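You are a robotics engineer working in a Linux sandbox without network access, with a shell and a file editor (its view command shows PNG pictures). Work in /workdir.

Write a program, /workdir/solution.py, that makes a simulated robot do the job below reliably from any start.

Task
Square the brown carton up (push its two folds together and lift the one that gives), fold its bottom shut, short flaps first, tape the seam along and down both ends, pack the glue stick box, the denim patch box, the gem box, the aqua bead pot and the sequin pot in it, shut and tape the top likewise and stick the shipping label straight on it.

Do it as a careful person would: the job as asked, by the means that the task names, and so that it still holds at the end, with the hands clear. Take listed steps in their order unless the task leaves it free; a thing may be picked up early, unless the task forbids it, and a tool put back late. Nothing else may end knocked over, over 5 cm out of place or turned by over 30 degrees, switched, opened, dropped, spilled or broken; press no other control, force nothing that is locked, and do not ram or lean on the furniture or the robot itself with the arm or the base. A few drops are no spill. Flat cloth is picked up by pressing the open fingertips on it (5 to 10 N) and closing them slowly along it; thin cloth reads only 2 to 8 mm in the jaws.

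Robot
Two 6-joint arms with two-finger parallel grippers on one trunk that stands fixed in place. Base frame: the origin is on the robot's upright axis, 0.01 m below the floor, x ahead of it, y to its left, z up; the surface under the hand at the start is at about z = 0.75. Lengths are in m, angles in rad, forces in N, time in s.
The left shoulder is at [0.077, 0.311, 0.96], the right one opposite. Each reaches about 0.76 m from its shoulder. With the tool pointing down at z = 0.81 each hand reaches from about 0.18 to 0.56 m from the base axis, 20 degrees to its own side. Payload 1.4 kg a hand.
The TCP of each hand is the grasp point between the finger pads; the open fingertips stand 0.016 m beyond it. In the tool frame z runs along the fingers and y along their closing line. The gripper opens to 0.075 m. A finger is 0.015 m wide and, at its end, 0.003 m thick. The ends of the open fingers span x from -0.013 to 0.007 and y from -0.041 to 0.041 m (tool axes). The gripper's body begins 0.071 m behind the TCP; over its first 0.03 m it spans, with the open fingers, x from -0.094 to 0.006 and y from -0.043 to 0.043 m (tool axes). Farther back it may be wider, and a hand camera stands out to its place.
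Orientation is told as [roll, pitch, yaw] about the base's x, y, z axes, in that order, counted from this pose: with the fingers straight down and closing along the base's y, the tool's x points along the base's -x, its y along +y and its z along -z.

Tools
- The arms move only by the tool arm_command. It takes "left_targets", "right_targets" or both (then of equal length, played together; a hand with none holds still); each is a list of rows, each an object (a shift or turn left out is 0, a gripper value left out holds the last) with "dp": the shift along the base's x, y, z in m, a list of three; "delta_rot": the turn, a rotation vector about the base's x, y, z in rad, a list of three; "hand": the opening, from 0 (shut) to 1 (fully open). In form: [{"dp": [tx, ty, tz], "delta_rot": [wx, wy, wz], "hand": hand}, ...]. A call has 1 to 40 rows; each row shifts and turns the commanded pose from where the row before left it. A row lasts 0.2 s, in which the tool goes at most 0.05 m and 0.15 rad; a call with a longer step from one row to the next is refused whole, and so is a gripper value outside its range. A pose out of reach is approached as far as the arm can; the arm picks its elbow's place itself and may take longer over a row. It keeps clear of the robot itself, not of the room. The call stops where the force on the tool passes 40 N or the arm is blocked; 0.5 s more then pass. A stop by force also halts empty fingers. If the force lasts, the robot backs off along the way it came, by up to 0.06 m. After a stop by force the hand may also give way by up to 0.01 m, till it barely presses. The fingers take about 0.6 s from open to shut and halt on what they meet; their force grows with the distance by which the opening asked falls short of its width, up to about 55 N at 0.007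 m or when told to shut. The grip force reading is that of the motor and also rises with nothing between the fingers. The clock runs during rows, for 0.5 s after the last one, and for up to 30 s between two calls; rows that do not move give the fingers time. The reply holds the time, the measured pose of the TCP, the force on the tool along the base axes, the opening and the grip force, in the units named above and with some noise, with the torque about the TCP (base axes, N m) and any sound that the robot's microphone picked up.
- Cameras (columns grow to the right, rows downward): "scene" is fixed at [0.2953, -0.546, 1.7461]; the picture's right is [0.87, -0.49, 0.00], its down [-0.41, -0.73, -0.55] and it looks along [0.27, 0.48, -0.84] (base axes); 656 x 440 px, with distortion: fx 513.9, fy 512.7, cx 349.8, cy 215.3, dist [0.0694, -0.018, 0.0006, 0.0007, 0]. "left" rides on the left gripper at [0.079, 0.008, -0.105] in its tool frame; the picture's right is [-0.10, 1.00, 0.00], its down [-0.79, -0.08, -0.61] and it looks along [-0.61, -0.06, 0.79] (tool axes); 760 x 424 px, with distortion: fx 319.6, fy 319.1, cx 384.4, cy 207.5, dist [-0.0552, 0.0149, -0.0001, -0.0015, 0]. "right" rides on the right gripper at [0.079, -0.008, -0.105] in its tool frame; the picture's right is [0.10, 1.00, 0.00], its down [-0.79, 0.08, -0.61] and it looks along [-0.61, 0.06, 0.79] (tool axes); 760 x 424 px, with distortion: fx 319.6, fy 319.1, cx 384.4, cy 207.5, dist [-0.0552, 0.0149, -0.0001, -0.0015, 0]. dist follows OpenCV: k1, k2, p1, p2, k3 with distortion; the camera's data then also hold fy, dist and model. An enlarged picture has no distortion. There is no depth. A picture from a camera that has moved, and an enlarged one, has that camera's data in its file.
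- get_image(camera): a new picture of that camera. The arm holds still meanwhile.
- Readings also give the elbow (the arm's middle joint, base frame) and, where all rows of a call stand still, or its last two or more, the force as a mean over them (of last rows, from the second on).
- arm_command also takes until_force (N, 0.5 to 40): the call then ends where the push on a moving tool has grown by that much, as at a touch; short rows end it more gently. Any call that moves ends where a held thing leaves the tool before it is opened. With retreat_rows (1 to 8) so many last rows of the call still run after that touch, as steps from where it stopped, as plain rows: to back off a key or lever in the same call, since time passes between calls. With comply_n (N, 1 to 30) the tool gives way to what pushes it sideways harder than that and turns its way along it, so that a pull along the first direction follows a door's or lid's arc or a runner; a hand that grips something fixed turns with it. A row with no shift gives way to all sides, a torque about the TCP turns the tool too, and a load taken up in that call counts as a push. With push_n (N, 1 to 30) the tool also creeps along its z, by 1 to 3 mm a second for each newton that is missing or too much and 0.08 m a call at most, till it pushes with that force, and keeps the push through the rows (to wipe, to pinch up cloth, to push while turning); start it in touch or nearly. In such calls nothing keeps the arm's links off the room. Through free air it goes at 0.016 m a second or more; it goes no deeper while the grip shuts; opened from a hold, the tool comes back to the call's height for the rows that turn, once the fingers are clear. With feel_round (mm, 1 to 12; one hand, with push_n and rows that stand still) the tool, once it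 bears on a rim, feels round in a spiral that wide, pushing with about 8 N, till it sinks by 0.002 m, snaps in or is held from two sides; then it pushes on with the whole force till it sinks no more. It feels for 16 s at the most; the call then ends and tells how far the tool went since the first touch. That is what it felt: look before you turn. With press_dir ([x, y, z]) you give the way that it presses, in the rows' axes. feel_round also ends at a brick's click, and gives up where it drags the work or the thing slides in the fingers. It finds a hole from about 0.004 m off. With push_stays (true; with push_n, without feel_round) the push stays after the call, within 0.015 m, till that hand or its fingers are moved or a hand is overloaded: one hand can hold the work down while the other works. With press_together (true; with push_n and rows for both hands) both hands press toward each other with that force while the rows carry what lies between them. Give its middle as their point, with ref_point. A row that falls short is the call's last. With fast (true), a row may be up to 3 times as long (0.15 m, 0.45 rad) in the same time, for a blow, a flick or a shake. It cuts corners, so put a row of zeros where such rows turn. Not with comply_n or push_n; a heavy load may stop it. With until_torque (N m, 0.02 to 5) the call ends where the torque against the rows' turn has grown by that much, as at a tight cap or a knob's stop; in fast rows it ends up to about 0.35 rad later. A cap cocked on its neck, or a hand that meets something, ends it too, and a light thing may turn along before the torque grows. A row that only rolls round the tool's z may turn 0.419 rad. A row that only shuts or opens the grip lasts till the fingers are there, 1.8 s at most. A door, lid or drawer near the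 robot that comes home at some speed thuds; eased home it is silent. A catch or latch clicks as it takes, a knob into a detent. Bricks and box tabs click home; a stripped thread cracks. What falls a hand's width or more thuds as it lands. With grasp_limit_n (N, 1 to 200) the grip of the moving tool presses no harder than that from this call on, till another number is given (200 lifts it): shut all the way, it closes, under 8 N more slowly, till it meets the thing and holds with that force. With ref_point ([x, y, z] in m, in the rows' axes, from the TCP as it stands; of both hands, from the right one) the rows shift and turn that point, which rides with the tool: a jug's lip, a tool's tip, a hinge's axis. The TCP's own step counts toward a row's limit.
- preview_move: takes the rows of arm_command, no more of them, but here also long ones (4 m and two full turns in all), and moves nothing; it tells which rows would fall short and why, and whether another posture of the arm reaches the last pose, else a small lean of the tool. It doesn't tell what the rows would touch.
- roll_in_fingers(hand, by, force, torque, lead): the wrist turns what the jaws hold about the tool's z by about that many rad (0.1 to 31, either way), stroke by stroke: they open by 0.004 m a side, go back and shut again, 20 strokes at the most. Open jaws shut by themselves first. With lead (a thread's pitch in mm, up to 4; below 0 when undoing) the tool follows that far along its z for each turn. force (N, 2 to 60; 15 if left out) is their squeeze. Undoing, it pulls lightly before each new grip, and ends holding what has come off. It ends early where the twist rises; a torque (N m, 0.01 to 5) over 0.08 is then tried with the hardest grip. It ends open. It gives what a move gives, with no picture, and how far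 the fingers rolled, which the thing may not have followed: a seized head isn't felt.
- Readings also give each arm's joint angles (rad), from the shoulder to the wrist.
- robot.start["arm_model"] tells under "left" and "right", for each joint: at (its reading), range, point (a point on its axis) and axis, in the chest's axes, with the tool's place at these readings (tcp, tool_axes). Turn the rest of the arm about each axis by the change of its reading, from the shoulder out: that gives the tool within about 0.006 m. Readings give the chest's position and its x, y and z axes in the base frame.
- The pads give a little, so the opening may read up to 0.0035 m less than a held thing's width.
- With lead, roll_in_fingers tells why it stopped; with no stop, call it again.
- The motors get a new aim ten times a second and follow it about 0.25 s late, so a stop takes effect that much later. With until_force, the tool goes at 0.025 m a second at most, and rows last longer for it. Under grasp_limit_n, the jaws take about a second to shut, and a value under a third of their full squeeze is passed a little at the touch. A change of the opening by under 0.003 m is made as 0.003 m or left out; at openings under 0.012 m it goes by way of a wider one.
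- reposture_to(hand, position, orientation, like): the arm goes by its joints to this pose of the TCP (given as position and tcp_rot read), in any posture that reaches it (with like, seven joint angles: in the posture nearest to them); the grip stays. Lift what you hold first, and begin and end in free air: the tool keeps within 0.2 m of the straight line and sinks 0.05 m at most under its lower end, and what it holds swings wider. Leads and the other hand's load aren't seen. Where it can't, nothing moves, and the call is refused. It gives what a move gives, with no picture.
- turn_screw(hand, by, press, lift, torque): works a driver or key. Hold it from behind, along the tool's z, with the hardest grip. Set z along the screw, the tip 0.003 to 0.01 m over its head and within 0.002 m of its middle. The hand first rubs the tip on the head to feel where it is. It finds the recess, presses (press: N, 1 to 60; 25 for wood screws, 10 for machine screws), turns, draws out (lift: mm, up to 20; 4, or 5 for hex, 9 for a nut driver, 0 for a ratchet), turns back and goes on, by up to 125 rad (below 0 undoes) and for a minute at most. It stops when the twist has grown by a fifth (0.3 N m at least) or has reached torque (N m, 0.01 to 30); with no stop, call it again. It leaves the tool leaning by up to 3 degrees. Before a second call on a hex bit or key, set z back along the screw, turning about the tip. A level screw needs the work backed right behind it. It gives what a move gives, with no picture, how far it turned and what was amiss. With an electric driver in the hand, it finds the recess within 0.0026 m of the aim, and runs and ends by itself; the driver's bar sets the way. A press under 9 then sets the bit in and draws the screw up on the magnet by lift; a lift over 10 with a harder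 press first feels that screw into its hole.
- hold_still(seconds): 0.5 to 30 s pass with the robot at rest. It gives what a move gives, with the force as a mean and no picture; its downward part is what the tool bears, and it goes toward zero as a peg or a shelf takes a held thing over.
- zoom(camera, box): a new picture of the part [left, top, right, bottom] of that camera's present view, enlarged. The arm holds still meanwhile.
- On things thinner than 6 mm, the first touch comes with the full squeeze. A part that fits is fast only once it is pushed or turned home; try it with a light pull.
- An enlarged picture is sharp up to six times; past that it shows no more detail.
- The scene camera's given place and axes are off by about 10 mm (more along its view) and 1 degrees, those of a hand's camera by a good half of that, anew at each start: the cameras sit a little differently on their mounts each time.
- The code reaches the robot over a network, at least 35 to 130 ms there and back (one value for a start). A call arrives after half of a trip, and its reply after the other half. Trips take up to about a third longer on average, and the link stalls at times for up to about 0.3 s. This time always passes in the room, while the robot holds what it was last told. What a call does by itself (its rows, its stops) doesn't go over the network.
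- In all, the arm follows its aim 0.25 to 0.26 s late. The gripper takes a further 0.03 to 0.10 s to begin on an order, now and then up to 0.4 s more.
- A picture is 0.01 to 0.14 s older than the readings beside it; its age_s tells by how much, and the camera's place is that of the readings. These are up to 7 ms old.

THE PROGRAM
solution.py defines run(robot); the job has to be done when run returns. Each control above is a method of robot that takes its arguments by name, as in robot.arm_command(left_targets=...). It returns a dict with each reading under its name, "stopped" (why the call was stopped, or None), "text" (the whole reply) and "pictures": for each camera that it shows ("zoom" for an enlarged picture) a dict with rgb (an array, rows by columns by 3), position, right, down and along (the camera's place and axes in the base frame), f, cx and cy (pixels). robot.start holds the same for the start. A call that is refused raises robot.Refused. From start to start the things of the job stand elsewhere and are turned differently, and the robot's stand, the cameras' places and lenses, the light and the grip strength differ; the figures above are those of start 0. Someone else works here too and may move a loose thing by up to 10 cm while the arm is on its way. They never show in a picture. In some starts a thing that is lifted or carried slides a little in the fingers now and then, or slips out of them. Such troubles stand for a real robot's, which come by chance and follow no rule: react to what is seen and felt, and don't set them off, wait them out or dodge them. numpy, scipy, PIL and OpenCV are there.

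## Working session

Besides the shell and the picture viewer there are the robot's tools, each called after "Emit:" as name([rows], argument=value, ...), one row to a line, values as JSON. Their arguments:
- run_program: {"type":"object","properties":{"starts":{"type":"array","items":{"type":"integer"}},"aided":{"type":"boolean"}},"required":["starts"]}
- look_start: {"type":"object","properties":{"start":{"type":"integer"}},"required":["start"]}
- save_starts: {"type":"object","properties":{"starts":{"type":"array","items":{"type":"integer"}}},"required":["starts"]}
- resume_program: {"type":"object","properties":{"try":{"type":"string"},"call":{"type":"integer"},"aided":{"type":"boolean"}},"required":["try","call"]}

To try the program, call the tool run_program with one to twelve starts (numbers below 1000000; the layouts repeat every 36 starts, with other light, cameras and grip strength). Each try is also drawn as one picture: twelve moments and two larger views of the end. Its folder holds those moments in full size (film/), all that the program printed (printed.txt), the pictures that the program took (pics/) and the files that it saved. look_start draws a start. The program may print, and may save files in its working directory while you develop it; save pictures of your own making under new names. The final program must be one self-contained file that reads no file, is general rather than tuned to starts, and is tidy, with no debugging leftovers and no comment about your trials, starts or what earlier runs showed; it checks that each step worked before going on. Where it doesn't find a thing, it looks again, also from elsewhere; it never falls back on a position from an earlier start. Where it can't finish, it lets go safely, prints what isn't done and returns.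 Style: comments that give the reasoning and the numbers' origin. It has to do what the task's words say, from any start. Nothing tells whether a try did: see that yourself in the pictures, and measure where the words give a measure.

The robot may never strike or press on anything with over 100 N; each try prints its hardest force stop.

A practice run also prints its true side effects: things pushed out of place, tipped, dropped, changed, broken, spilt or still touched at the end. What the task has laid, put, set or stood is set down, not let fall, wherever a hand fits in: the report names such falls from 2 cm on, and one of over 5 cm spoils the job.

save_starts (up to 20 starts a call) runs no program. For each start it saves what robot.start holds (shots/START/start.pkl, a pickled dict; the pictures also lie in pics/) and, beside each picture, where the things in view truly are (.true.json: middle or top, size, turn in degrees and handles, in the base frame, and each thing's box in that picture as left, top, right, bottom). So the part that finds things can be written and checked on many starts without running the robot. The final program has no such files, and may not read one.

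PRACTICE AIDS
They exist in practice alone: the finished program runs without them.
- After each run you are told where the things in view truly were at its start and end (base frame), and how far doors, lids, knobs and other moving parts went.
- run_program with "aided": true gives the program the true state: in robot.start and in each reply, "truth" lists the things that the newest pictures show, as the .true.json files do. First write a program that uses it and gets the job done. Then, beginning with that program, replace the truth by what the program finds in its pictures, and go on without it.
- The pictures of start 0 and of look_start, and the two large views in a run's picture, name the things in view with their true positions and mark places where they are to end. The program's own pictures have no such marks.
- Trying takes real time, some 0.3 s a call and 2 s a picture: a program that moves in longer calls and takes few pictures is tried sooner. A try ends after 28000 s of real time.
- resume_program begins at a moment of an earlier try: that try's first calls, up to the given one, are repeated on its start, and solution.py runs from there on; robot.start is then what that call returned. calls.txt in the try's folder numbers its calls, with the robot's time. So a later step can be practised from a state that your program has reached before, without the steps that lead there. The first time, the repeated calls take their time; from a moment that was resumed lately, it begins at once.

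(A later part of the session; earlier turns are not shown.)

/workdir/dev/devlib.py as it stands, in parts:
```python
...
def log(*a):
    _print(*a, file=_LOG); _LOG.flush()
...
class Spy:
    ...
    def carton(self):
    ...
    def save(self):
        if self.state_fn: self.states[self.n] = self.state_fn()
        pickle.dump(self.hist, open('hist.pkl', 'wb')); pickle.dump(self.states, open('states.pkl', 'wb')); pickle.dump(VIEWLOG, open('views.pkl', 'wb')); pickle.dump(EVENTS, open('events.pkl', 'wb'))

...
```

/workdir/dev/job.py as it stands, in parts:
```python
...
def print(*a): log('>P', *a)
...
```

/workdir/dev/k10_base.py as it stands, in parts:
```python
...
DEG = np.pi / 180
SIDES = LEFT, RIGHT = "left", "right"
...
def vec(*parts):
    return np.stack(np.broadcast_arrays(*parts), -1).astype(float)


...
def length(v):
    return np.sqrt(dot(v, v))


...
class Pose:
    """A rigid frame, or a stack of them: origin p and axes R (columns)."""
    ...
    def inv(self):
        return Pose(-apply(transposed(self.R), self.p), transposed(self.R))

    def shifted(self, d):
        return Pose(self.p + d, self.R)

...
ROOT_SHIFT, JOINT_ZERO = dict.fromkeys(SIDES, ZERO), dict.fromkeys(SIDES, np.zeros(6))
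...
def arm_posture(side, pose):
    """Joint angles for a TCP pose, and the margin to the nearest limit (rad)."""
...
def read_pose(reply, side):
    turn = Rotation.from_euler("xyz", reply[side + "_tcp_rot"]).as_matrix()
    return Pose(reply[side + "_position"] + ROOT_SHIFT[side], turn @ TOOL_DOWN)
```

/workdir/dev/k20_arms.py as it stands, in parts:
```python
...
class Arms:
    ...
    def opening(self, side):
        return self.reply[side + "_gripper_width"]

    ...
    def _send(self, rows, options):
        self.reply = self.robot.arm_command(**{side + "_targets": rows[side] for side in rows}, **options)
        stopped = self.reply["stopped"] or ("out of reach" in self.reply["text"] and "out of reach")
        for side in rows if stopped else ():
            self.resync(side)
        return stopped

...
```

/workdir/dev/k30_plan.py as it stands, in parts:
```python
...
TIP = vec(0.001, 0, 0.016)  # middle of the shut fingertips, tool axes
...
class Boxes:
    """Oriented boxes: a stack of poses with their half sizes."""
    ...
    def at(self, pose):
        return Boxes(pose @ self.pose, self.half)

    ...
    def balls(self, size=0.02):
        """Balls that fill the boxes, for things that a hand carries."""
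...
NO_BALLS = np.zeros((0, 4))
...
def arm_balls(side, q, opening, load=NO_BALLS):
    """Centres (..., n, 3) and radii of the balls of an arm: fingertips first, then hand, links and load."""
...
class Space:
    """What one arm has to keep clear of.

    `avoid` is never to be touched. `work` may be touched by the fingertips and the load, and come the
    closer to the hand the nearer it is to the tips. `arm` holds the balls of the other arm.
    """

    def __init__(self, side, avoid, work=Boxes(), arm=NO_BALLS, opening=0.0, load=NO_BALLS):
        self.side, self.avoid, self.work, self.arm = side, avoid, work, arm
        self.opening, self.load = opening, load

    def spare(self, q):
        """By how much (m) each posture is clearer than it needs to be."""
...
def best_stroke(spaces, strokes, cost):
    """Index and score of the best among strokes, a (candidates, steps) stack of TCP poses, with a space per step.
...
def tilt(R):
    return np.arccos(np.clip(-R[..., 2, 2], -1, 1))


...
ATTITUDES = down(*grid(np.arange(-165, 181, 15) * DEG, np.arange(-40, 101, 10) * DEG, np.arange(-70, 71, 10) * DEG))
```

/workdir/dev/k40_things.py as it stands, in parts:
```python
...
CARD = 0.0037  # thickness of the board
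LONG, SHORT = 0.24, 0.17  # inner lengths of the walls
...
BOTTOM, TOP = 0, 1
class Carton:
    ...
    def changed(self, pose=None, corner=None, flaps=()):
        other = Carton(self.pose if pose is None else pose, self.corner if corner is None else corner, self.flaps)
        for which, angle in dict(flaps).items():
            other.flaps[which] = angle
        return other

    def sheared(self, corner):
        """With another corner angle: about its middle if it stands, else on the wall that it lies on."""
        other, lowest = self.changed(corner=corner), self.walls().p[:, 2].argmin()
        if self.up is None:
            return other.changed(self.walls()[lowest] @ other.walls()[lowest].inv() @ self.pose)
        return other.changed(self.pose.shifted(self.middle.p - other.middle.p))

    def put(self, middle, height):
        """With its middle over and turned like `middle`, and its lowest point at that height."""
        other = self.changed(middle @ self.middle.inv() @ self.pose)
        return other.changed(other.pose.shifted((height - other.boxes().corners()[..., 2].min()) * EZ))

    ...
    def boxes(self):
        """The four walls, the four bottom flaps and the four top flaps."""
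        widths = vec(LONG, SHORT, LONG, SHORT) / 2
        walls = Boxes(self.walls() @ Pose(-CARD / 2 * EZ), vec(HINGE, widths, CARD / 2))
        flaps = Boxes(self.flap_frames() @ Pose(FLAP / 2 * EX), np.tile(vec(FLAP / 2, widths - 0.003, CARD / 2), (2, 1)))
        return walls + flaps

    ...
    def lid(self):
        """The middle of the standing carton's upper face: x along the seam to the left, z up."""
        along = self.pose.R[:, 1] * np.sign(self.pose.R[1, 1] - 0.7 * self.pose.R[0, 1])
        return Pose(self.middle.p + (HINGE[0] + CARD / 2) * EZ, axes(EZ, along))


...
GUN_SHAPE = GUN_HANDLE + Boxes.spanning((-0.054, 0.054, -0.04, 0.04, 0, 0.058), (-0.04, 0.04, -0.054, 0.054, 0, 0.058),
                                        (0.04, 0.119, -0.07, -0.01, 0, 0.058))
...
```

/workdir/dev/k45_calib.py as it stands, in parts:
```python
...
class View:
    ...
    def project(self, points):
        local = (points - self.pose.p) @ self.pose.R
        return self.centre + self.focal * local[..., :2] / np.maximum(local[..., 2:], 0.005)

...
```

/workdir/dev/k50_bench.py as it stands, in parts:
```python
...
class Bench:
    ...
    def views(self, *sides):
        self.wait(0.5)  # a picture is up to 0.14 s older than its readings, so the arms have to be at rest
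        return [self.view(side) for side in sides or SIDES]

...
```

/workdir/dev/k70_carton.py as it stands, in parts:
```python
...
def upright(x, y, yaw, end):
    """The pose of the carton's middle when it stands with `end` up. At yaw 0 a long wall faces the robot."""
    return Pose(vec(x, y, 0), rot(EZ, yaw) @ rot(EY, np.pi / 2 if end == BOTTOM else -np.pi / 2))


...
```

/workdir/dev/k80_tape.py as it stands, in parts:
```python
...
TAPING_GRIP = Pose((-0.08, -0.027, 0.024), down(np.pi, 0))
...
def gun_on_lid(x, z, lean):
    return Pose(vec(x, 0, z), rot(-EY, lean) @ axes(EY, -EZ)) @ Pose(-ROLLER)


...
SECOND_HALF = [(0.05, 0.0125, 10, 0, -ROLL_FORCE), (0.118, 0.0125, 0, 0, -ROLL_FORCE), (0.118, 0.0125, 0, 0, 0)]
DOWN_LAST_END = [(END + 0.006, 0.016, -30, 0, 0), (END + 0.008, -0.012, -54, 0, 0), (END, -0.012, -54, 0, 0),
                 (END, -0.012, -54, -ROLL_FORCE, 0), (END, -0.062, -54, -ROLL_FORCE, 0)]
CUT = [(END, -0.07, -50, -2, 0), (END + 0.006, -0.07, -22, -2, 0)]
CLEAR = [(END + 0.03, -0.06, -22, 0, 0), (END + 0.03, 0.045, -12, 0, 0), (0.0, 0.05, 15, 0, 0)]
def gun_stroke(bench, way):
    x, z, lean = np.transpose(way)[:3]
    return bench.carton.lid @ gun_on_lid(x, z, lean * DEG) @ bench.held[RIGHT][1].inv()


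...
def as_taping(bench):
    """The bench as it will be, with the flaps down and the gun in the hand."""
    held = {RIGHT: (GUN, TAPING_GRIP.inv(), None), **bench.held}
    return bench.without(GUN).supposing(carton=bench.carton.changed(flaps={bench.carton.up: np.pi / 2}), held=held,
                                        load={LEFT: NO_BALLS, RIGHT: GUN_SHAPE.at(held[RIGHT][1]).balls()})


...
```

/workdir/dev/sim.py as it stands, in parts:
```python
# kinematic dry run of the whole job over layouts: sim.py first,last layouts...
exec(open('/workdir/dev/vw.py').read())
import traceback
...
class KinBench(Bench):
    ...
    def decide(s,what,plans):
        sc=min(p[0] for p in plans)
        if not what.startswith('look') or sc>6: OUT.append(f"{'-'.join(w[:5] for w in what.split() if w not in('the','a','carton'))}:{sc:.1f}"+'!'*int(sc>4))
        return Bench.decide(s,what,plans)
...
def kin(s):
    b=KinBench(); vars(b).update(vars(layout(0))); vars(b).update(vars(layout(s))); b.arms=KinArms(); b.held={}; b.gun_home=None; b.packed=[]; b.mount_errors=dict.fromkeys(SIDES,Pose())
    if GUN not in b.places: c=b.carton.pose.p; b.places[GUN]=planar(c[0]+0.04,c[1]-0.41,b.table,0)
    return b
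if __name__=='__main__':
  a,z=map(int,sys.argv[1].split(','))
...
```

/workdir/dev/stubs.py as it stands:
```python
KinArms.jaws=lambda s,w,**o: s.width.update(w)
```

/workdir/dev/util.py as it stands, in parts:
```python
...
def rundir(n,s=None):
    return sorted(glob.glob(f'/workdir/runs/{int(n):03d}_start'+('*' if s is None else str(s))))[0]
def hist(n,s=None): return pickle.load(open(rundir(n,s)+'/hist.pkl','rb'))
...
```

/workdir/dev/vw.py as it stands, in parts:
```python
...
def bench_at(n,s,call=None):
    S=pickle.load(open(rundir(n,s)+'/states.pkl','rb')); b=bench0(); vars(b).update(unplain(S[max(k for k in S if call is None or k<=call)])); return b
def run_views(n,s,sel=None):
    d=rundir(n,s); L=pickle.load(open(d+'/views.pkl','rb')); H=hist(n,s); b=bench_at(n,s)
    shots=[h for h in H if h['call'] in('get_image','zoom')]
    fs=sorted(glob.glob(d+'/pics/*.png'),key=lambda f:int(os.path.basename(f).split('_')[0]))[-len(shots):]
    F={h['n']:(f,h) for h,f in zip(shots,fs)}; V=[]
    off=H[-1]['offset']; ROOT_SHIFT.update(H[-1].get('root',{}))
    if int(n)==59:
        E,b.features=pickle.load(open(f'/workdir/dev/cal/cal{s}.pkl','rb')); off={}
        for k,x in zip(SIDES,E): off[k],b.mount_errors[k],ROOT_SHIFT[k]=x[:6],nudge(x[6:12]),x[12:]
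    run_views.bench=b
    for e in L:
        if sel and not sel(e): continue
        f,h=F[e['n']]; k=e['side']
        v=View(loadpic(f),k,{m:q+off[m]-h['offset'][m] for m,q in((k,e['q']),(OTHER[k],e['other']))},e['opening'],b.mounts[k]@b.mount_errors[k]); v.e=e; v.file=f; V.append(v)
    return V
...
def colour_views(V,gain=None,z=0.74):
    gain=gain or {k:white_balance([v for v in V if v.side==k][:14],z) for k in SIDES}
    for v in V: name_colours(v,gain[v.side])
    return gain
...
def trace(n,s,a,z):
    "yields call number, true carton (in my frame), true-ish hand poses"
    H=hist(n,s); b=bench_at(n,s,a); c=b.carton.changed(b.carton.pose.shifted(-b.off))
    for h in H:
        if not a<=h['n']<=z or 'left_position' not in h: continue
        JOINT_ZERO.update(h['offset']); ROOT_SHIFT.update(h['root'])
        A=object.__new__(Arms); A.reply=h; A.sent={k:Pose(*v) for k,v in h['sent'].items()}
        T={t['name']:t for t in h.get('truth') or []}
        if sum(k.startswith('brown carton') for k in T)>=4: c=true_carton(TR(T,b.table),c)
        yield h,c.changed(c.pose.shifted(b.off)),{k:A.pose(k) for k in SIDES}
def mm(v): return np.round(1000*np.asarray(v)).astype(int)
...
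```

```bash
cd /workdir && cat > /tmp/t4.py <<'E'
exec(open('/workdir/dev/vw.py').read())
G=dict(fing=range(0,24),hand=range(24,31),cam=range(31,34),wrist=range(34,37),fore=range(37,41),upper=range(41,44))
N=list(G); OK=[];NO=[]
for n,s in [(65,k) for k in (12,2,7,0,28,16,31,22,1)]+[(64,k) for k in (22,28,31)]:
    prev=-5
    for h in hist(n,s):
        if 'left_position' not in h or h['n']<80 or h['call']!='arm_command': continue
        JOINT_ZERO.update(h['offset']); ROOT_SHIFT.update(h['root'])
        B=[]; no='other arm' in h.get('text','')
        for k in SIDES:
            q=arm_posture(k,Pose(*h['sent'][k]) if not no else read_pose(h,k))[0]; c,r=arm_balls(k,q,h[k+'_gripper_width']); B.append((c-ROOT_SHIFT[k],r))
        d=length(B[0][0][:,None]-B[1][0])-B[0][1][:,None]-B[1][1]
        M=np.array([[d[np.ix_(G[a],G[b])].min() for b in N] for a in N])
        if no:
            if h['n']>prev+1: NO.append((s,h['n'],M,h['text'][h['text'].index('out of reach')-11:][:5],h['text'][h['text'].index('short by'):][:16]))
            prev=h['n']
        else: OK.append(np.minimum(M,M.T))
lo=np.min(OK,0); print(N); print(mm(lo)); print(mm(np.sort(OK,0)[8]))
for s,n,M,w,t in NO:
    i=np.argsort((M-lo).ravel())[:4]
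    print(s,n,w,t,[f'{N[k//6]}-{N[k%6]} {mm(M.ravel()[k])}/{mm(lo.ravel()[k])}' for k in i])
E
python3 /tmp/t4.py
```

```text
['fing', 'hand', 'cam', 'wrist', 'fore', 'upper']
[[-19 -19  -7  16   4  10]
 [-19  -3  -8  20  27  20]
 [ -7  -8   7  -3  40  84]
 [ 16  20  -3   2  16  20]
 [  4  27  40  16  26  19]
 [ 10  20  84  20  19 140]]
[[-11  -7  16  28  19  32]
 [ -7  13   6  29  60  45]
 [ 16   6  47  24  72 120]
 [ 28  29  24  15  52  49]
 [ 19  60  72  52  55  65]
 [ 32  45 120  49  65 157]]
12 789 right short by 0.015 m ['upper-upper 146/140', 'hand-fore 34/27', 'fing-wrist 33/16', 'fore-fore 48/26']
12 791 
left short by 0.01 m  ['upper-wrist 21/20', 'fore-wrist 24/16', 'fore-hand 49/27', 'wrist-hand 46/20']
12 796 
left short by 0.016 m ['fore-wrist 15/16', 'wrist-hand 42/20', 'wrist-wrist 25/2', 'hand-fing 9/-19']
2 345 right short by 0.012 m ['wrist-fing 29/16', 'fore-fing 31/4', 'fore-hand 66/27', 'upper-hand 79/20']
2 928 right short by 0.004 m ['wrist-fing 35/16', 'fore-fing 32/4', 'fore-hand 61/27', 'upper-hand 75/20']
2 936 right short by 0.005 m ['wrist-fing 44/16', 'fore-fing 49/4', 'fore-hand 78/27', 'upper-hand 77/20']
7 386 right short by 0.014 m ['wrist-fing 30/16', 'fore-fing 25/4', 'fore-hand 57/27', 'upper-hand 77/20']
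7 996 right short by 0.005 m ['wrist-fing 44/16', 'fore-fing 35/4', 'fore-hand 67/27', 'upper-hand 67/20']
7 1067 
left short by 0.015 m ['hand-fore 45/27', 'fing-wrist 36/16', 'fing-fore 26/4', 'upper-upper 162/140']
7 1069 
left short by 0.016 m ['upper-upper 141/140', 'hand-fore 37/27', 'fing-fore 24/4', 'fing-wrist 44/16']
28 549 right short by 0.013 m ['fore-fing 34/4', 'fore-hand 59/27', 'upper-hand 56/20', 'wrist-fing 53/16']
28 555 right short by 0.003 m ['fore-fing 38/4', 'upper-hand 60/20', 'upper-fing 50/10', 'wrist-fing 58/16']
16 747 right short by 0.009 m ['fore-fing 43/4', 'upper-hand 60/20', 'upper-fing 50/10', 'wrist-fing 64/16']
31 340 right short by 0.018 m ['wrist-fing 15/16', 'fore-fing 18/4', 'fore-hand 54/27', 'upper-hand 81/20']
31 764 right short by 0.006 m ['wrist-fing 33/16', 'fore-fing 39/4', 'fore-hand 68/27', 'upper-hand 84/20']
31 773 right short by 0.012 m ['wrist-fing 53/16', 'fore-fing 54/4', 'upper-fing 61/10', 'upper-hand 72/20']
```

```bash
cd /workdir && cat > /tmp/t5.py <<'E'
exec(open('/workdir/dev/vw.py').read())
names=['fing']*24+['hand']*7+['cam','rod','rod']+['wrist']*3+['fore']*4+['upper']*3+['gun']*400
load=GUN_SHAPE.at(TAPING_GRIP.inv()).balls()
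for s,a,z in ((2,342,352),(16,744,754),(16,355,366),(28,546,558),(12,385,400)):
    print(s)
    for h in hist(65,s):
        if 'left_position' not in h or not a<=h['n']<=z or h['call']!='arm_command': continue
        JOINT_ZERO.update(h['offset']); ROOT_SHIFT.update(h['root'])
        def gap(l,r,gun):
            B=[]
            for k,w in zip(SIDES,(l,r)):
                q=arm_posture(k,Pose(*h['sent'][k]) if w else read_pose(h,k))[0]; c,rr=arm_balls(k,q,h[k+'_gripper_width'],load if k==RIGHT and gun else NO_BALLS); B.append((c-ROOT_SHIFT[k],rr))
            d=length(B[0][0][:,None]-B[1][0])-B[0][1][:,None]-B[1][1]; i,j=np.unravel_index(d.argmin(),d.shape); return f'{int(1000*d.min())} {names[i]}{i}-{names[j]}{j}'
        print(' ',h['n'],'NO' if 'other arm' in h['text'] else 'ok',gap(0,0,1),'|',gap(0,0,0),'|',gap(0,1,0),'|',gap(1,1,0))
E
python3 /tmp/t5.py
```

```text
2
  342 ok 12 hand25-gun66 | 59 hand27-fing1 | 82 wrist34-fing0 | 88 wrist34-fing0
  343 ok 12 hand27-gun52 | 66 hand27-fing1 | 84 wrist34-fing0 | 117 fore40-fing0
  344 ok 11 fore38-gun44 | 27 wrist34-fing1 | 10 fore40-fing0 | 11 fore39-fing0
  345 NO 8 fore38-gun44 | 29 wrist34-fing1 | 26 upper42-fing22 | 9 upper42-fing22
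  346 NO 8 fore38-gun44 | 28 wrist34-fing1 | 39 upper41-fing22 | 24 upper42-fing22
  347 NO -3 hand25-gun78 | 10 fore40-fing0 | 65 upper41-fing22 | 39 fore40-fing1
  348 NO -9 hand25-gun78 | 3 fore39-fing0 | 61 cam31-fing0 | 66 wrist34-fing1
  349 NO -2 hand28-gun78 | 4 fore39-fing0 | 67 cam31-fing0 | 60 upper41-fing22
  350 ok 4 hand25-gun68 | 41 wrist34-fing1 | 47 hand25-fing1 | 35 wrist34-fing0
  351 ok 23 hand25-gun64 | 60 wrist34-fing1 | 41 wrist34-fing1 | 19 fore40-fing1
  352 ok 25 wrist34-gun60 | 31 fore40-fing0 | 50 fore40-fing0 | 70 fore38-fing0
16
  744 ok 31 hand25-gun74 | 100 wrist34-fing0 | 120 fore40-fing0 | 126 fore40-fing0
  745 ok 28 fing19-gun78 | 100 wrist34-fing0 | 121 fore40-fing0 | 145 fore38-fing0
  746 ok 28 cam31-gun76 | 42 fore39-fing0 | 26 fore39-fing0 | 24 fore38-fing0
  747 NO 28 fore38-gun44 | 43 fore39-fing0 | 25 upper43-fing23 | 6 upper42-fing22
  748 NO 28 fore38-gun44 | 42 fore39-fing0 | 29 upper43-fing23 | 10 upper43-fing23
  749 NO 28 fore38-gun44 | 42 fore39-fing0 | 50 upper43-fing23 | 25 upper43-fing23
  750 NO 28 fore38-gun44 | 42 fore39-fing0 | 48 cam31-fing0 | 59 fore40-fing1
  751 NO 28 fore38-gun44 | 42 fore39-fing0 | 61 cam31-fing0 | 53 fore40-fing1
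  752 ok 13 cam31-gun72 | 58 wrist34-fing0 | 67 wrist34-fing0 | 49 fore40-fing0
  753 ok -6 cam31-gun72 | 50 fore40-fing1 | 53 fore40-fing1 | 28 fore39-fing0
  754 ok 29 cam31-gun76 | 47 fore39-fing0 | 65 fore38-fing0 | 76 fore37-fing0
16
  355 ok 211 fing1-gun72 | 220 fing23-upper41 | 186 fing0-fing0 | 162 fing0-fing0
  356 ok 227 fing1-gun60 | 244 fing1-fing0 | 204 fing0-fing0 | 192 fing1-fing0
  357 ok 227 fing1-gun60 | 244 fing1-fing0 | 202 fing1-fing0 | 192 fing1-fing0
  358 ok 221 fing1-gun60 | 240 fing0-fing0 | 183 fing0-fing0 | 157 fing1-fing0
  359 ok 224 fing1-gun60 | 239 fing0-fing0 | 171 fing1-fing0 | 149 fing1-fing0
  360 ok 224 fing1-gun60 | 239 fing1-fing0 | 169 fing1-fing0 | 150 fing1-fing0
  361 ok 238 fing1-gun60 | 256 fing0-fing0 | 261 fing0-fing0 | 267 fing0-fing0
  362 ok 299 fing1-gun60 | 318 fing0-fing0 | 320 fing0-fing0 | 322 fing1-fing0
  363 ok 287 fing22-upper43 | 287 fing22-upper43 | 289 fing22-upper43 | 289 fing22-upper43
  364 ok 165 fing22-fing22 | 165 fing22-fing22 | 164 fing22-fing22 | 162 fing22-fing22
28
  546 ok 31 fing23-gun66 | 102 hand27-fing0 | 146 hand27-cam31 | 151 hand27-cam31
  547 ok 30 hand27-gun72 | 111 hand27-fing0 | 150 hand27-cam31 | 167 fore38-fing2
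  548 ok 24 fore38-gun44 | 33 fore39-fing0 | 32 fore39-fing0 | 39 fore38-fing0
  549 NO 23 fore38-gun44 | 33 fore39-fing0 | -2 upper42-fing22 | -20 upper42-fing22
  550 NO 15 hand27-gun78 | 23 fore39-fing0 | 5 upper42-fing22 | -13 upper42-fing22
  551 NO 12 hand27-gun76 | 29 fore37-fing22 | 41 upper43-fing23 | 14 upper43-fing23
  552 NO 8 hand27-gun76 | 29 fore37-fing22 | 72 upper41-fing22 | 43 fore40-fing1
  553 NO 6 hand27-gun76 | 30 fore37-fing22 | 60 upper41-fing22 | 38 fore40-fing1
  554 ok 35 hand25-gun74 | 56 fore40-fing0 | 59 wrist34-fing0 | 57 fore40-fing0
  555 NO 31 fore38-gun44 | 38 fore39-fing0 | 34 fore40-fing0 | 22 fore39-fing0
  556 NO 32 fore38-gun44 | 37 fore39-fing0 | 99 fore39-fing0 | 102 fore37-fing2
  557 ok 29 fore38-gun44 | 38 fore39-fing0 | 38 fore39-fing0 | 40 fore39-fing0
  558 ok 28 fore38-gun44 | 55 fore40-fing1 | 55 fore40-fing1 | 59 fore40-fing1
12
  385 ok 19 cam31-gun60 | 60 cam31-fing0 | 59 upper41-fing22 | 44 fore40-fing1
  386 ok 23 hand25-gun54 | 59 wrist34-fing1 | 59 wrist34-fing0 | 48 wrist34-fing0
  387 ok 24 cam31-gun66 | 61 wrist34-fing1 | 42 wrist34-fing1 | 30 fore39-fing0
  388 ok 34 cam31-gun76 | 47 fore40-fing0 | 73 fore39-fing0 | 83 fore38-fing0
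  389 ok 30 cam31-gun76 | 47 fore40-fing0 | 72 fore39-fing0 | 70 fore39-fing0
  390 ok 23 hand25-gun58 | 45 wrist34-fing0 | 59 fore40-fing0 | 55 fore40-fing0
  391 ok 208 upper43-hand26 | 208 upper43-hand26 | 218 upper43-hand26 | 218 upper43-hand26
  392 ok 445 upper41-gun77 | 472 upper43-upper43 | 472 upper43-upper43 | 470 upper43-upper43
  393 ok 600 upper41-upper41 | 600 upper41-upper41 | 601 upper41-upper41 | 600 upper43-upper41
  394 ok 607 upper41-upper41 | 607 upper41-upper41 | 608 upper41-upper41 | 607 upper41-upper41
  395 ok 607 upper41-upper41 | 607 upper41-upper41 | 609 upper41-upper41 | 608 upper41-upper41
  396 ok 608 upper41-upper41 | 608 upper41-upper41 | 609 upper41-upper41 | 608 upper41-upper41
  397 ok 597 upper41-upper41 | 597 upper41-upper41 | 594 upper43-upper41 | 591 upper43-upper41
  398 ok 398 fing23-upper41 | 398 fing23-upper41 | 395 fing23-upper41 | 397 fing23-upper41
  399 ok 193 wrist36-gun78 | 260 fing23-fing1 | 257 fing23-fing1 | 261 fing23-fing1
```

```bash
cd /workdir && cat > /tmp/t6.py <<'E'
__name__='x'; exec(open('/workdir/dev/sim.py').read())
b=kin(2); OUT=[]
for site in ((0.46,-0.06,35),(0.46,-0.06,28),(0.46,-0.06,42),(0.44,-0.02,42),(0.48,-0.1,28),(0.46,-0.1,35),(0.46,-0.14,28)):
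  b.carton=b.carton.sheared(np.pi/2).put(upright(*site[:2],site[2]*DEG,BOTTOM),b.table)
  for top in (0,1):
    if top: b.carton=b.carton.changed(flaps={TOP:np.pi/2}).put(upright(*site[:2],site[2]*DEG,BOTTOM),b.table)
    else: b.carton=b.carton.changed(flaps={TOP:0}).put(upright(*site[:2],site[2]*DEG,BOTTOM),b.table)
    t=as_taping(b); t.places={}; o=[]
    way=SECOND_HALF[-1:] + DOWN_LAST_END[::2] + CUT[1:] + CLEAR[:2]
    for x in (0,0.025,0.05,0.08,0.105):
        holds=Pose(vec(x,-0.066,0),ATTITUDES)
        r=[]
        for more in (0,0.03,0.05):
            t.load={LEFT:NO_BALLS,RIGHT:GUN_SHAPE.at(TAPING_GRIP.inv()).balls()+(0,0,0,more)}
            gun=gun_stroke(t,way)
            strokes=t.carton.lid@holds[:,None].shifted(np.zeros((len(way),3)))@Pose(-TIP)
            sp=[Space(LEFT,Boxes(),t.carton.boxes(),t.balls(RIGHT,g,0.022),0) for g in gun]
            i,sc=best_stroke(sp,strokes,0.5*tilt(holds.R)**2); r.append(f'{sc:.1f}')
        o.append('/'.join(r))
    print(site,top,' '.join(o))
E
python3 /tmp/t6.py
```

```text
(0.46, -0.06, 35) 0 3.3/40.0/40.0 0.8/18.9/40.0 0.7/12.2/40.0 0.5/4.0/32.1 0.4/3.6/30.1
(0.46, -0.06, 35) 1 1.8/40.0/40.0 0.9/20.1/40.0 0.6/7.4/40.0 0.2/3.3/28.7 0.2/3.2/28.3
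(0.46, -0.06, 28) 0 17.9/40.0/40.0 6.3/40.0/40.0 1.5/36.0/40.0 0.8/20.4/40.0 0.2/10.9/40.0
(0.46, -0.06, 28) 1 14.4/40.0/40.0 6.5/40.0/40.0 1.7/30.9/40.0 0.7/10.0/40.0 0.2/3.8/30.0
(0.46, -0.06, 42) 0 0.9/24.2/40.0 0.5/6.4/40.0 0.4/2.3/22.9 0.2/3.2/27.0 0.2/3.2/27.9
(0.46, -0.06, 42) 1 0.4/8.7/40.0 0.4/2.6/25.2 0.2/1.2/16.0 0.2/2.9/27.0 0.1/3.1/27.6
(0.44, -0.02, 42) 0 1.4/37.9/40.0 0.8/22.6/40.0 0.6/5.8/39.4 0.4/3.7/30.3 0.3/3.6/29.9
(0.44, -0.02, 42) 1 0.6/25.4/40.0 0.3/16.3/40.0 0.3/8.8/40.0 0.2/3.8/31.2 0.1/3.6/30.1
(0.48, -0.1, 28) 0 12.1/40.0/40.0 4.5/40.0/40.0 1.4/32.5/40.0 0.6/16.2/40.0 0.4/9.5/40.0
(0.48, -0.1, 28) 1 7.2/40.0/40.0 1.5/36.4/40.0 0.8/16.6/40.0 0.6/4.2/32.2 0.3/3.6/29.8
(0.46, -0.1, 35) 0 1.4/32.8/40.0 0.8/15.2/40.0 0.5/8.2/40.0 0.4/3.4/29.2 0.3/3.5/28.0
(0.46, -0.1, 35) 1 0.9/22.9/40.0 0.6/8.7/40.0 0.3/1.8/18.8 0.2/3.1/27.1 0.2/3.1/28.0
(0.46, -0.14, 28) 0 4.1/40.0/40.0 1.8/40.0/40.0 1.0/31.1/40.0 0.5/13.0/40.0 0.4/6.5/40.0
(0.46, -0.14, 28) 1 1.9/40.0/40.0 0.8/17.4/40.0 0.6/4.0/31.8 0.5/3.4/28.8 0.2/3.5/28.2
```

```bash
cd /workdir && cat > /tmp/t7.py <<'E'
exec(open('/workdir/dev/vw.py').read())
load=GUN_SHAPE.at(TAPING_GRIP.inv()).balls()
for n,s in [(65,k) for k in (12,2,7,0,28,16,31)]+[(64,k) for k in (22,28,31,2,12,16,0,1,7)]+[(63,k) for k in range(36)]:
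    try: H=hist(n,s)
    except Exception: continue
    H={h['n']:h for h in H}
    for c in [k for k,h in H.items() if 'snap' in str(h.get('heard',''))]:
        b=bench_at(n,s,c); 
        if b.step not in (5,10): continue
        no=any('other arm' in H[k].get('text','') for k in range(c-8,c+1))
        T=list(trace(n,s,c-9,c-9))
        if not T: continue
        h,_,P=T[0]; lid=b.carton.lid
        way=DOWN_LAST_END+CUT; x,z,lean=np.transpose(way)[:3]; gun=lid@gun_on_lid(x,z,lean*DEG)@TAPING_GRIP
        cl,rl=arm_balls(LEFT,arm_posture(LEFT,P[LEFT])[0],0); cr,rr=arm_balls(RIGHT,arm_posture(RIGHT,gun)[0],0.022,load)
        d=(length(cl[None,:,None]-cr[:,None])-rl[:,None]-rr).min(0)
        print(n,s,c,'NO' if no else 'ok','site',mm(lid.p[:2]),round(lid.yaw/DEG-90),'pin',mm(lid.inv()@P[LEFT]@TIP)[:2],'link-hand',mm(d[34:,:34].min()),'link-gun',mm(d[34:,44:].min()),'hand-gun',mm(d[:34,44:].min()))
E
python3 /tmp/t7.py
```

```text
65 12 388 ok site [435 -31] 41 pin [ 44 -64] link-hand 21 link-gun 18 hand-gun 22
65 12 738 ok site [452 -32] 45 pin [ 477 -220] link-hand 128 link-gun 119 hand-gun 212
65 12 742 ok site [452 -32] 45 pin [ -4 -63] link-hand 39 link-gun 17 hand-gun 26
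65 2 348 NO site [443 -49] 42 pin [ 493 -210] link-hand 87 link-gun 95 hand-gun 197
65 2 932 NO site [468 -99] 29 pin [581 -99] link-hand 165 link-gun 186 hand-gun 206
65 7 391 NO site [444 -31] 38 pin [ 52 -66] link-hand 25 link-gun 24 hand-gun 28
65 7 1000 NO site [ 430 -133] 24 pin [606 -95] link-hand 171 link-gun 190 hand-gun 228
65 0 379 ok site [457 -54] 41 pin [ 45 -62] link-hand 40 link-gun 27 hand-gun 21
65 28 557 NO site [456 -51] 35 pin [ 45 -68] link-hand 26 link-gun 22 hand-gun 29
65 16 326 ok site [439 -45] 46 pin [ 47 -60] link-hand 41 link-gun 21 hand-gun 21
65 16 752 NO site [ 427 -143] 26 pin [ 51 -65] link-hand 53 link-gun 24 hand-gun 24
65 31 342 NO site [455 -34] 40 pin [ 496 -179] link-hand 84 link-gun 103 hand-gun 173
65 31 748 ok site [460 -58] 35 pin [ 532 -142] link-hand 132 link-gun 145 hand-gun 186
65 31 749 ok site [460 -58] 35 pin [62  1] link-hand 18 link-gun 30 hand-gun -32
65 31 768 NO site [460 -58] 35 pin [ 532 -144] link-hand 132 link-gun 145 hand-gun 186
64 22 364 ok site [445 -25] 44 pin [102 -60] link-hand 29 link-gun 22 hand-gun 24
64 12 330 ok site [449 -25] 44 pin [104 -63] link-hand 33 link-gun 23 hand-gun 28
```

```bash
cd /workdir && dev/Q 65 31 741 756 | cut -c1-170; dev/Q 65 12 733 744 | cut -c1-170
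```

```text
> #744 gun roller [3 2 2] handle err [2 1 -6]
#745 | L[.413 .001 .86 ] e[-9 4 2] F[2 0 18] w74.7 C[.543, -.006, .796] y-55 bt=90 ft=88 lt=90
#746 | R[.644 -.308 .909] e[-1 2 -10] F[-11 4 -1] w21.9
#747 | R[.626 -.285 .907] e[-1 1 -9] F[11 -4 -11] w21.9
#748 | R[.627 -.284 .908] e[1 -2 -6] F[11 -8 -7] w21.9 !! heard: rip, snap, rip
#749 | R[.626 -.284 .95 ] e[0 -1 -10] F[4 -6 -10] w21.9 !! heard: snap, rip, rip
#750 | R[.625 -.283 .955] e[0 0 -5] F[-1 1 -9] w21.9
#751 | R[.602 -.252 1.003] e[-1 -1 -9] F[12 -3 -8] w21.9
#752 | R[.566 -.199 1.03 ] e[-1 1 -5] F[10 -2 -4] w21.9 C[.543, -.006, .796] y-55 bt=90 ft=89 lt=90
#753 | R[.566 -.199 1.03 ] e[0 -1 -3] F[1 -2 6] w21.9 C[.543, -.006, .796] y-55 bt=90 ft=90 lt=90 !! heard: rip
#754 | R[.514 -.122 1.033] e[4 -5 0] F[9 0 1] w21.9 !! heard: rip, rip
#755 | L[.423 -.004 .865] e[1 0 7] F[1 0 -1] w75.0 C[.543, -.006, .796] y-55 bt=90 ft=90 lt=90 rt=90
#756 | L[.421 -.006 .907] e[0 -2 0] F[-1 1 -5] w75.0
#733 | L[.496 .019 .854] e[1 -5 8] F[-2 1 20]
#734 | R[.31 .122 1.024] e[1 0 -5] F[-2 -9 -2] w21.8
#735 | R[.261 .169 .955] e[0 -2 -4] F[0 -9 0] w21.8
#736 | R[.266 .165 .952] e[0 -1 -7] F[0 8 -9] w21.8 !! heard: rip
#737 | R[.266 .166 .952] e[-1 1 -7] F[-3 7 -5] w21.8
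#738 | R[.266 .164 .912] e[-1 -1 3] F[-6 1 2] w21.8 !! heard: rip, rip, snap, rip
#739 | R[.276 .156 .909] e[2 -3 -1] F[0 7 -11] w21.8
#740 | R[.324 .11 .966] e[-4 6 15] F[-1 9 -6] w21.8
#741 | R[.309 .119 .955] e[-2 -1 -7] F[1 -1 -12] w21.8
#742 | R[.333 .098 1.063] e[-1 1 -8] F[-1 1 -10] w21.8 !! heard: snap
#743 | L[.496 .022 .851] e[1 -3 5] F[4 -2 -4]
#744 | L[.495 .023 .899] e[0 -1 3] F[-1 1 -4] I[.455, -.031, .741] y-46 bt=90 ft=90 lt=90 rt=90
```

```bash
cd /workdir && cat > dev/R <<'E'
#!/bin/bash
# R run starts : tape sounds call by call
r=$1; shift
for s in "$@"; do awk -v s=$s '/^> STEP/{st=$3; if(st==5||st==10) printf "\n%s/%s ",s,st} /heard:.*(rip|snap)/{t=$0; sub(/.*heard: /,"",t); gsub(/rip/,"r",t); gsub(/snap/,"S",t); gsub(/, /,"",t); n=substr($1,2); printf "%s%s:%s ",(st==5||st==10)?"":"(" st ")",(n-p>30)?n:"+" (n-p),t; p=n}' /workdir/runs/$(printf %03d $r)_start$s/log.txt; done; echo
E
chmod +x dev/R; dev/R 65 12 2 16 31 7 28 0; dev/R 64 22 12; grep -n -i "patch\|tape" NOTES* notes* 2>/dev/null | head
```

```text
12/5 364:r +1:r +4:r +1:rr +4:rr +1:rrr +8:r +1:r +4:S 
12/10 718:r +1:r +4:r +1:rr +4:rr +1:rrr +7:r +2:rrSr +4:S 
2/5 328:r +1:r +4:r +1:rr +4:rr +1:rrr +9:S 
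2/10 912:r +1:r +4:r +1:rr +4:rr +1:rrr +9:S 
16/5 302:r +1:r +4:r +1:rr +4:rr +1:rrr +8:r +1:r +4:S 
16/10 730:r +1:r +4:r +1:rr +4:rr +1:rrr +11:S 
31/5 324:rr +4:r +1:rr +4:rr +1:rrr +8:S 
31/10 748:rSr +1:Srr +4:r +1:rr +4:rr +1:rrr +9:S 
7/5 369:r +1:r +4:r +1:rr +4:rr +1:rrr +11:S 
7/10 980:r +1:r +4:r +1:rr +4:rr +1:rrr +9:S 
28/5 533:rr +4:r +1:rr +4:rrr +1:rrr +14:S 
0/5 356:rr +4:r +1:rr +4:rr +1:rrr +8:r +1:r +4:S 

22/5 341:rr +4:r +1:rr +4:rr +1:rrr +8:r +1:r +4:S 
12/5 306:r +1:r +4:r +1:rr +4:rr +1:rrr +8:r +1:r +4:S 
12/10 
NOTES.md:15:Tape does NOT stick on flat carton's back flap (4-12 N, phi 0..-55) -> test on real seam. Tape end runs roller->blade. Roller drags (mu~0.6). Roller touches ~5mm earlier than ROLLER model; gun hangs ~4-8mm off model when upright.
NOTES.md:20:TAPE: 20 mm patches on a fixed track (3 per wall, 12 on top); patch sticks ("heard: rip") when roller presses it with >=3 N feedforward, must be adjacent to the last; roller has no drag; "snap" = cut (end of last wall, or pulled >~0.13 m away). Half the top holds the flaps. Last wall needs the left tip pinning lid (0.11,-0.07), carton yaw 35-45. Roller catches on the ledge above z=-8 mm. Gun is 0.1 N/mm soft.
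```

```bash
cd /workdir && python3 - <<'E'
exec(open('/workdir/dev/vw.py').read())
for h in hist(65,16):
    if h['n'] in (303,308,313): print(h['n'],h.get('heard'),[l for l in h['text'].split('\n') if 'rip' in l and 'grip' not in l])
E
for d in runs/0[0-5]*; do n=$(grep -c "heard: rip" $d/log.txt 2>/dev/null); [ "${n:-0}" -gt 0 ] && echo -n "$(basename $d):$(grep 'heard:' $d/log.txt | sed 's/.*heard: //; s/rip/r/g; s/snap/S/g; s/, //g' | tr '\n' ' ' | cut -c1-90) 
"; done | tail -12
```

```text
303 rip ['heard: rip']
308 rip, rip ['heard: rip, rip']
313 rip, rip, rip ['heard: rip, rip, rip']
040_start28:r r r  
041_start28:r r r r r  
042_start28:r rr rrrr  
045_start28:r r rS  
046_start28:r r r S  
052_start28:r S  
056_start28:r Srr r rr rr rrr r rSr S  
```

```bash
cd /workdir && sed -n 37,59p dev/vw.py | cut -c1-240; cat dev/k60*.py
```

```text
def ortho(V,frame,x,y,res,pick='median'):
    P=frame@vec(np.arange(*x,res)[::-1,None],np.arange(*y,res)[None,::-1],0); out=[]
    for v in V:
        px=v.project(P).astype(np.float32); im=cv2.remap(v.rgb,px,None,cv2.INTER_LINEAR).astype(np.float32)
        u,w=px[...,0],px[...,1]; ok=(u>1)&(u<758)&(w>1)&(w<400)&(w<165+1.5*np.abs(u-385))&(unit(v.pose.p-P)@frame.R[:,2]>0.6); im[~ok]=np.nan; out.append(im)
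    import warnings; warnings.simplefilter('ignore')
    return np.nan_to_num(np.nanmedian(out,0)).astype(np.uint8)
def colour_views(V,gain=None,z=0.74):
    gain=gain or {k:white_balance([v for v in V if v.side==k][:14],z) for k in SIDES}
    for v in V: name_colours(v,gain[v.side])
    return gain
def draw_parts(v,parts,im=None,k=1,col=(255,0,255)):
    im=cv2.resize(v.rgb,None,fx=k,fy=k) if im is None else im
    for p in outline(v,parts)[3]: cv2.circle(im,tuple(np.int32(((p+.5)*k-.5)*16)),14,col,-1,cv2.LINE_AA,4)
    return im
PAL={HIDDEN:(0,0,0),MIXED:(0,255,255),DARK:(70,70,70),WHITE:(255,255,255),TABLETOP:(120,170,140),GREEN:(0,200,0),BROWN:(160,110,60),ORANGE:(255,130,0),YELLOW:(255,255,0),RED:(255,0,0),PINK:(255,120,200),PURPLE:(140,0,200),BLUE:(0,60,255)}
def painted(v):
    im=np.zeros_like(v.rgb)
    for k,c in PAL.items(): im[v.colours==k]=c
    return im
def crop(im,px,w=120,h=90,k=2):
    u,t=np.int32(px); u=np.clip(u,w//2,im.shape[1]-w//2); t=np.clip(t,h//2,im.shape[0]-h//2)
    return cv2.resize(im[t-h//2:t+h//2,u-w//2:u+w//2],None,fx=k,fy=k,interpolation=cv2.INTER_NEAREST)


# ----------------------------------------------------------------------------
# Finding things: colours tell where a thing roughly is, its outline where exactly
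# ----------------------------------------------------------------------------
TABLE_RGB = vec(125, 160, 142)  # every camera is balanced so that the table top looks like this
HIDDEN, MIXED, DARK, WHITE, TABLETOP, GREEN, BROWN, ORANGE, YELLOW, RED, PINK, PURPLE, BLUE = 2 ** np.arange(13)
# Ranges of hue (degrees), saturation and value.
COLOURS = {DARK: (0, 360, 0, 0.42, 0, 0.45), WHITE: (0, 360, 0, 0.14, 0.55, 9), TABLETOP: (115, 185, 0.12, 0.4, 0.22, 9),
           GREEN: (95, 180, 0.45, 1, 0.12, 9), BROWN: (17, 48, 0.18, 0.68, 0.15, 9), ORANGE: (19, 48, 0.68, 1, 0.15, 9),
           YELLOW: (42, 64, 0.45, 1, 0.3, 9), RED: (349, 376, 0.35, 1, 0.15, 9), PINK: (314, 349, 0.25, 1, 0.2, 9),
           PURPLE: (258, 314, 0.35, 1, 0.12, 9), BLUE: (195, 250, 0.42, 1, 0.12, 9)}
CARDBOARD = BROWN | ORANGE
PLAN_CELL = 0.005


def all_but(colours):
    return ~(colours | MIXED | HIDDEN)


def sample(image, pixels, default):
    """What an image holds at some pixels; `default` outside it."""
    column, row = np.moveaxis(np.rint(np.clip(pixels, -1, image.shape[1::-1])).astype(int), -1, 0)
    return np.pad(image, [(0, 1)] * 2 + [(0, 0)] * (image.ndim - 2), constant_values=default)[row, column]


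def white_balance(views, table):
    """Gains for a camera. The table top is the commonest colour among the less red half of what lies on it."""
    spots = vec(*grid(np.arange(0.33, 0.7, 0.025), np.arange(-0.6, 0.6, 0.025)), table)
    rgb = np.vstack([sample(view.rgb, view.project(spots), 0) for view in views])
    rgb = rgb[rgb.min(1) > 60]
    tint = np.log(rgb[:, ::2] / rgb[:, 1:2])
    alike = length(tint[tint[:, 0] < np.median(tint[:, 0])][::10, None] - tint) < 0.04
    return TABLE_RGB / np.median(rgb[alike[alike.sum(1).argmax()]], 0)


def silhouette(view, parts):
    """The pixels that convex parts cover, each given by its corners."""
    mask = np.zeros(view.rgb.shape[:2], np.uint8)
    for corners in parts:
        ahead = (corners - view.pose.p) @ view.pose.R[:, 2] - 0.02
        i, j = grid(np.flatnonzero(ahead > 0), np.flatnonzero(ahead <= 0))
        cut = corners[i] + (corners[j] - corners[i]) * (ahead[i] / (ahead[i] - ahead[j]))[:, None]
        if ahead.max() > 0:
            cv2.fillConvexPoly(mask, cv2.convexHull(np.int32(8 * view.project(np.vstack([corners[ahead > 0], cut])))), 1, shift=3)
    return mask > 0


def name_colours(view, gain):
    """Give each pixel one of the COLOURS, or HIDDEN where it shows one of the arms."""
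    hue, view.saturation, value = cv2.split(cv2.cvtColor(cv2.GaussianBlur(np.float32(view.rgb * gain / 255), (3, 3), 0.6), cv2.COLOR_RGB2HSV))
    view.colours = np.where(value < 0.15, DARK, MIXED)
    for colour, (h0, h1, s0, s1, v0, v1) in COLOURS.items():
        view.colours[((hue - h0) % 360 <= h1 - h0) & (view.saturation >= s0) & (view.saturation <= s1) & (value >= v0) & (value <= v1)] = colour
    own, other = [np.column_stack(arm_balls(side, view.joints[side], view.openings[side])) for side in (view.side, OTHER[view.side])]
    balls, around = np.vstack([own[:2 * len(FINGER_BALLS) + 4], other]), unit(vec(*grid(*[(-1, 0, 1)] * 3)))
    view.colours[silhouette(view, balls[:, None, :3] + 1.25 * balls[:, None, 3:] * around)] = HIDDEN


def colours_beside(view, others):
    """A view's colours, with the boxes `others` blanked out."""
    return np.where(silhouette(view, Boxes(others.pose, others.half + 0.004).corners()), HIDDEN, view.colours)


def agreement(views, colours, points, wanted):
    """From 0 to 1: how far the views, the steep ones most, agree that the points show one of the `wanted` colours."""
    seen = np.array([sample(image, view.project(points), HIDDEN) for view, image in zip(views, colours)])
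    weight = (seen != HIDDEN) * np.array([0.1 + unit(view.pose.p - points)[..., 2] ** 4 for view in views])
    return (weight * (seen & wanted > 0)).sum(0) / (weight.sum(0) + 0.05)


def search(views, pattern, near, reach, turns, others=Boxes()):
    """The pose, shifted from `near` along the table and turned by one of `turns`, at which a pattern matches best.

    A pattern lists groups of points, each with the colours that it should show.
    """
    colours, steps = [colours_beside(view, others) for view in views], np.arange(-reach, reach, PLAN_CELL)
    cells, scores = near.p + vec(steps[:, None], steps, 0), np.zeros((len(pattern), len(turns), len(steps), len(steps)), np.float32)
    for group, (points, wanted) in zip(scores, pattern):
        points = apply(near.R, points)
        size, levels = int(length(points[:, :2]).max() / PLAN_CELL) + 2, np.rint(points[:, 2] / 0.025)
        for level in np.unique(levels):
            layer = points[levels == level]
            shown = np.float32(agreement(views, colours, cells + layer[:, 2].mean() * EZ, wanted))
            for score, turn in zip(group, turns):
                stencil = np.zeros((2 * size + 1,) * 2, np.float32)
                np.add.at(stencil, tuple(size + np.rint(apply(rot(EZ, turn), layer).T[:2] / PLAN_CELL).astype(int)), 1 / len(points))
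                score += cv2.filter2D(shown, -1, stencil, borderType=cv2.BORDER_CONSTANT)
    turn, *cell = np.unravel_index(ndimage.gaussian_filter((scores + 0.05).prod(0), 0.7).argmax(), scores.shape[1:])
    return Pose(cells[tuple(cell)], rot(EZ, turns[turn]) @ near.R)


def outline(view, parts):
    """Points every few pixels along the outline of convex parts, as shares between two corners, and its outward normals."""
    pixels, (count, each, _) = view.project(parts), parts.shape
    hulls = [each * k + cv2.convexHull(np.float32(pixels[k]), returnPoints=False).ravel() for k in range(count)]
    first, second = np.concatenate(hulls), np.concatenate([np.roll(hull, -1) for hull in hulls])
    corners, pixels = parts.reshape(-1, 3), pixels.reshape(-1, 2)
    ahead = (corners - view.pose.p) @ view.pose.R[:, 2] > 0.02
    samples = np.minimum(length(pixels[second] - pixels[first]) / 6 + 0.6, 60).astype(int) * (ahead[first] & ahead[second])
    share = np.concatenate([(np.arange(n) + 0.5) / max(n, 1) for n in samples])[:, None]
    first, second = np.repeat(first, samples), np.repeat(second, samples)
    normal = unit(pixels[second] - pixels[first])[:, ::-1] * (1, -1)
    at = view.project(corners[first] * (1 - share) + corners[second] * share)
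    keep = ~sample(silhouette(view, parts), at[:, None] + normal[:, None] * vec(2, 5)[:, None], True).any(1)
    return first[keep], second[keep], share[keep], at[keep], normal[keep]


def fit_outline(views, model, spread, inside, outside, others=Boxes(), reaches=(20, 12, 7, 4, 4)):
    """The parameters for which the outline of the parts `model(parameters)` runs between `inside` and `outside` colours.

    Each is expected within about its `spread` of zero. Also returns the share of the outline in sight that fits.
    """
    colours, spread = [colours_beside(view, others) for view in views], np.asarray(spread, float)
    x = np.zeros(len(spread))
    for reach in reaches:  # pixels
        parts = np.array([model(x + step) for step in np.vstack([0 * x, 1e-3 * np.diag(spread)])])
        corners, steps = parts.reshape(len(parts), -1, 3), np.arange(-reach - 3, reach + 4)
        slopes, misses = [], []
        for view, image in zip(views, colours):
            first, second, share, at, normal = outline(view, parts[0])
            seen = sample(image, at[:, None] + normal[:, None] * steps[:, None], HIDDEN)
            runs = [np.lib.stride_tricks.sliding_window_view(seen & wanted > 0, 3, 1).sum(-1) for wanted in (inside, outside)]
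            edge = np.where(np.minimum(runs[0][:, :-4], runs[1][:, 4:]) >= 2, runs[0][:, :-4] + runs[1][:, 4:], -9)
            nearest = (edge - np.abs(steps[3:-3]) / reach).argmax(1)[:, None] - reach
            vote = 4.0**edge * (np.abs(steps[3:-3] - nearest) <= 2)
            miss = np.where(edge.max(1) > 0, vote @ steps[3:-3] / vote.sum(1), 1e3)
            moved = dot(view.project(corners[1:, first] * (1 - share) + corners[1:, second] * share) - at, normal)
            in_sight = (seen[:, reach:reach + 7] != HIDDEN).all(1) | (miss < reach)
            slopes.append(1e3 * moved.T[in_sight])
            misses.append(miss[in_sight])
        slope, miss, step = np.vstack(slopes), np.concatenate(misses), 0 * x
        for tolerance in np.geomspace(reach, max(reach / 4, 1.5), 5):
            # Neighbouring points err alike, so about ten of them count as one.
            weighted = slope.T * 0.1 / (1 + ((miss - slope @ step) / tolerance) ** 2) ** 2
            step = np.linalg.solve(weighted @ slope + np.eye(len(x)), weighted @ miss - x / spread)
        x = x + step * spread
    return x, (np.abs(miss - slope @ step) < 3).sum() / (len(miss) + 10)


def fit_place(views, parts, near, inside, outside, others=Boxes(), height=0.0003):
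    """The pose of a rigid thing that stands on a level surface, which is known within `height`, and how well it fits."""
    def place(x):
        return near.shifted(x[:3]).turned(x[3] * EZ)

    x, quality = fit_outline(views, lambda x: place(x) @ parts, (0.02, 0.02, height, 0.2), inside, outside, others)
    return place(x), quality


def ring(radius, z):
    angles = np.arange(24) * 15 * DEG
    return vec(radius * np.cos(angles), radius * np.sin(angles), np.reshape(z, (-1, 1))).reshape(-1, 3)


def border(long, wide, z):
    square = ring(1, 0)[:, :2]
    return vec(*(square / np.abs(square).max(1, keepdims=True) * (long / 2, wide / 2)).T, z)


def patch(long, wide, z):
    return vec(*grid(np.linspace(-long, long, 9) / 2, np.linspace(-wide, wide, 7) / 2), z)


def convex(*parts):
    """Convex parts, with their corners repeated so that all have equally many."""
    return np.array([np.resize(part, (max(map(len, parts)), 3)) for part in parts])
```

```bash
cd /workdir && cat > dev/tapes.py <<'E'
exec(open('/workdir/dev/vw.py').read())
import re
def steps(n,s): return {int(m[1]):int(m[2]) for m in re.finditer(r'> STEP (\d+) #(\d+)',open(rundir(n,s)+'/log.txt').read())}
def tape_views(n,s,k,count=2):
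    st=steps(n,s)
    if k+1 not in st: return None
    L=pickle.load(open(rundir(n,s)+'/views.pkl','rb')); ns=[e['n'] for e in L if e['n']<=st[k+1]][-count:]
    V=run_views(n,s,lambda e:e['n'] in ns); b=bench_at(n,s,st[k+1]); colour_views(V,b.gains); return b,V
def unrolled(b,v,img=None):
    u=np.arange(-0.225,0.225,0.001); y=np.arange(-0.045,0.045,0.001)[:,None]; e=LONG/2+CARD
    P=b.carton.lid@vec(np.clip(u,-e,e),y,-np.maximum(np.abs(u)-e,0))
    return cv2.remap(v.rgb if img is None else img,v.project(P).astype(np.float32),None,cv2.INTER_LINEAR)
if __name__=='__main__':
    n=int(sys.argv[1]); rows=[]
    for s in map(int,sys.argv[2:]):
        for k in (5,10):
            r=tape_views(n,s,k)
            if not r: continue
            b,V=r; V={v.side:v for v in V}; im=np.hstack([unrolled(b,V[RIGHT])[:,:225],unrolled(b,V[LEFT])[:,225:]])
            cv2.putText(im,f'{s}/{k}',(200,14),0,0.45,(255,255,255),1); rows.append(np.pad(im,((2,2),(2,2),(0,0))))
    rows+=[0*rows[0]]*(len(rows)%2); save(np.vstack([np.hstack(rows[i:i+2]) for i in range(0,len(rows),2)]))
E
python3 dev/tapes.py 65 12 2 16 31 7 28 0
```

```text
(no output)
```

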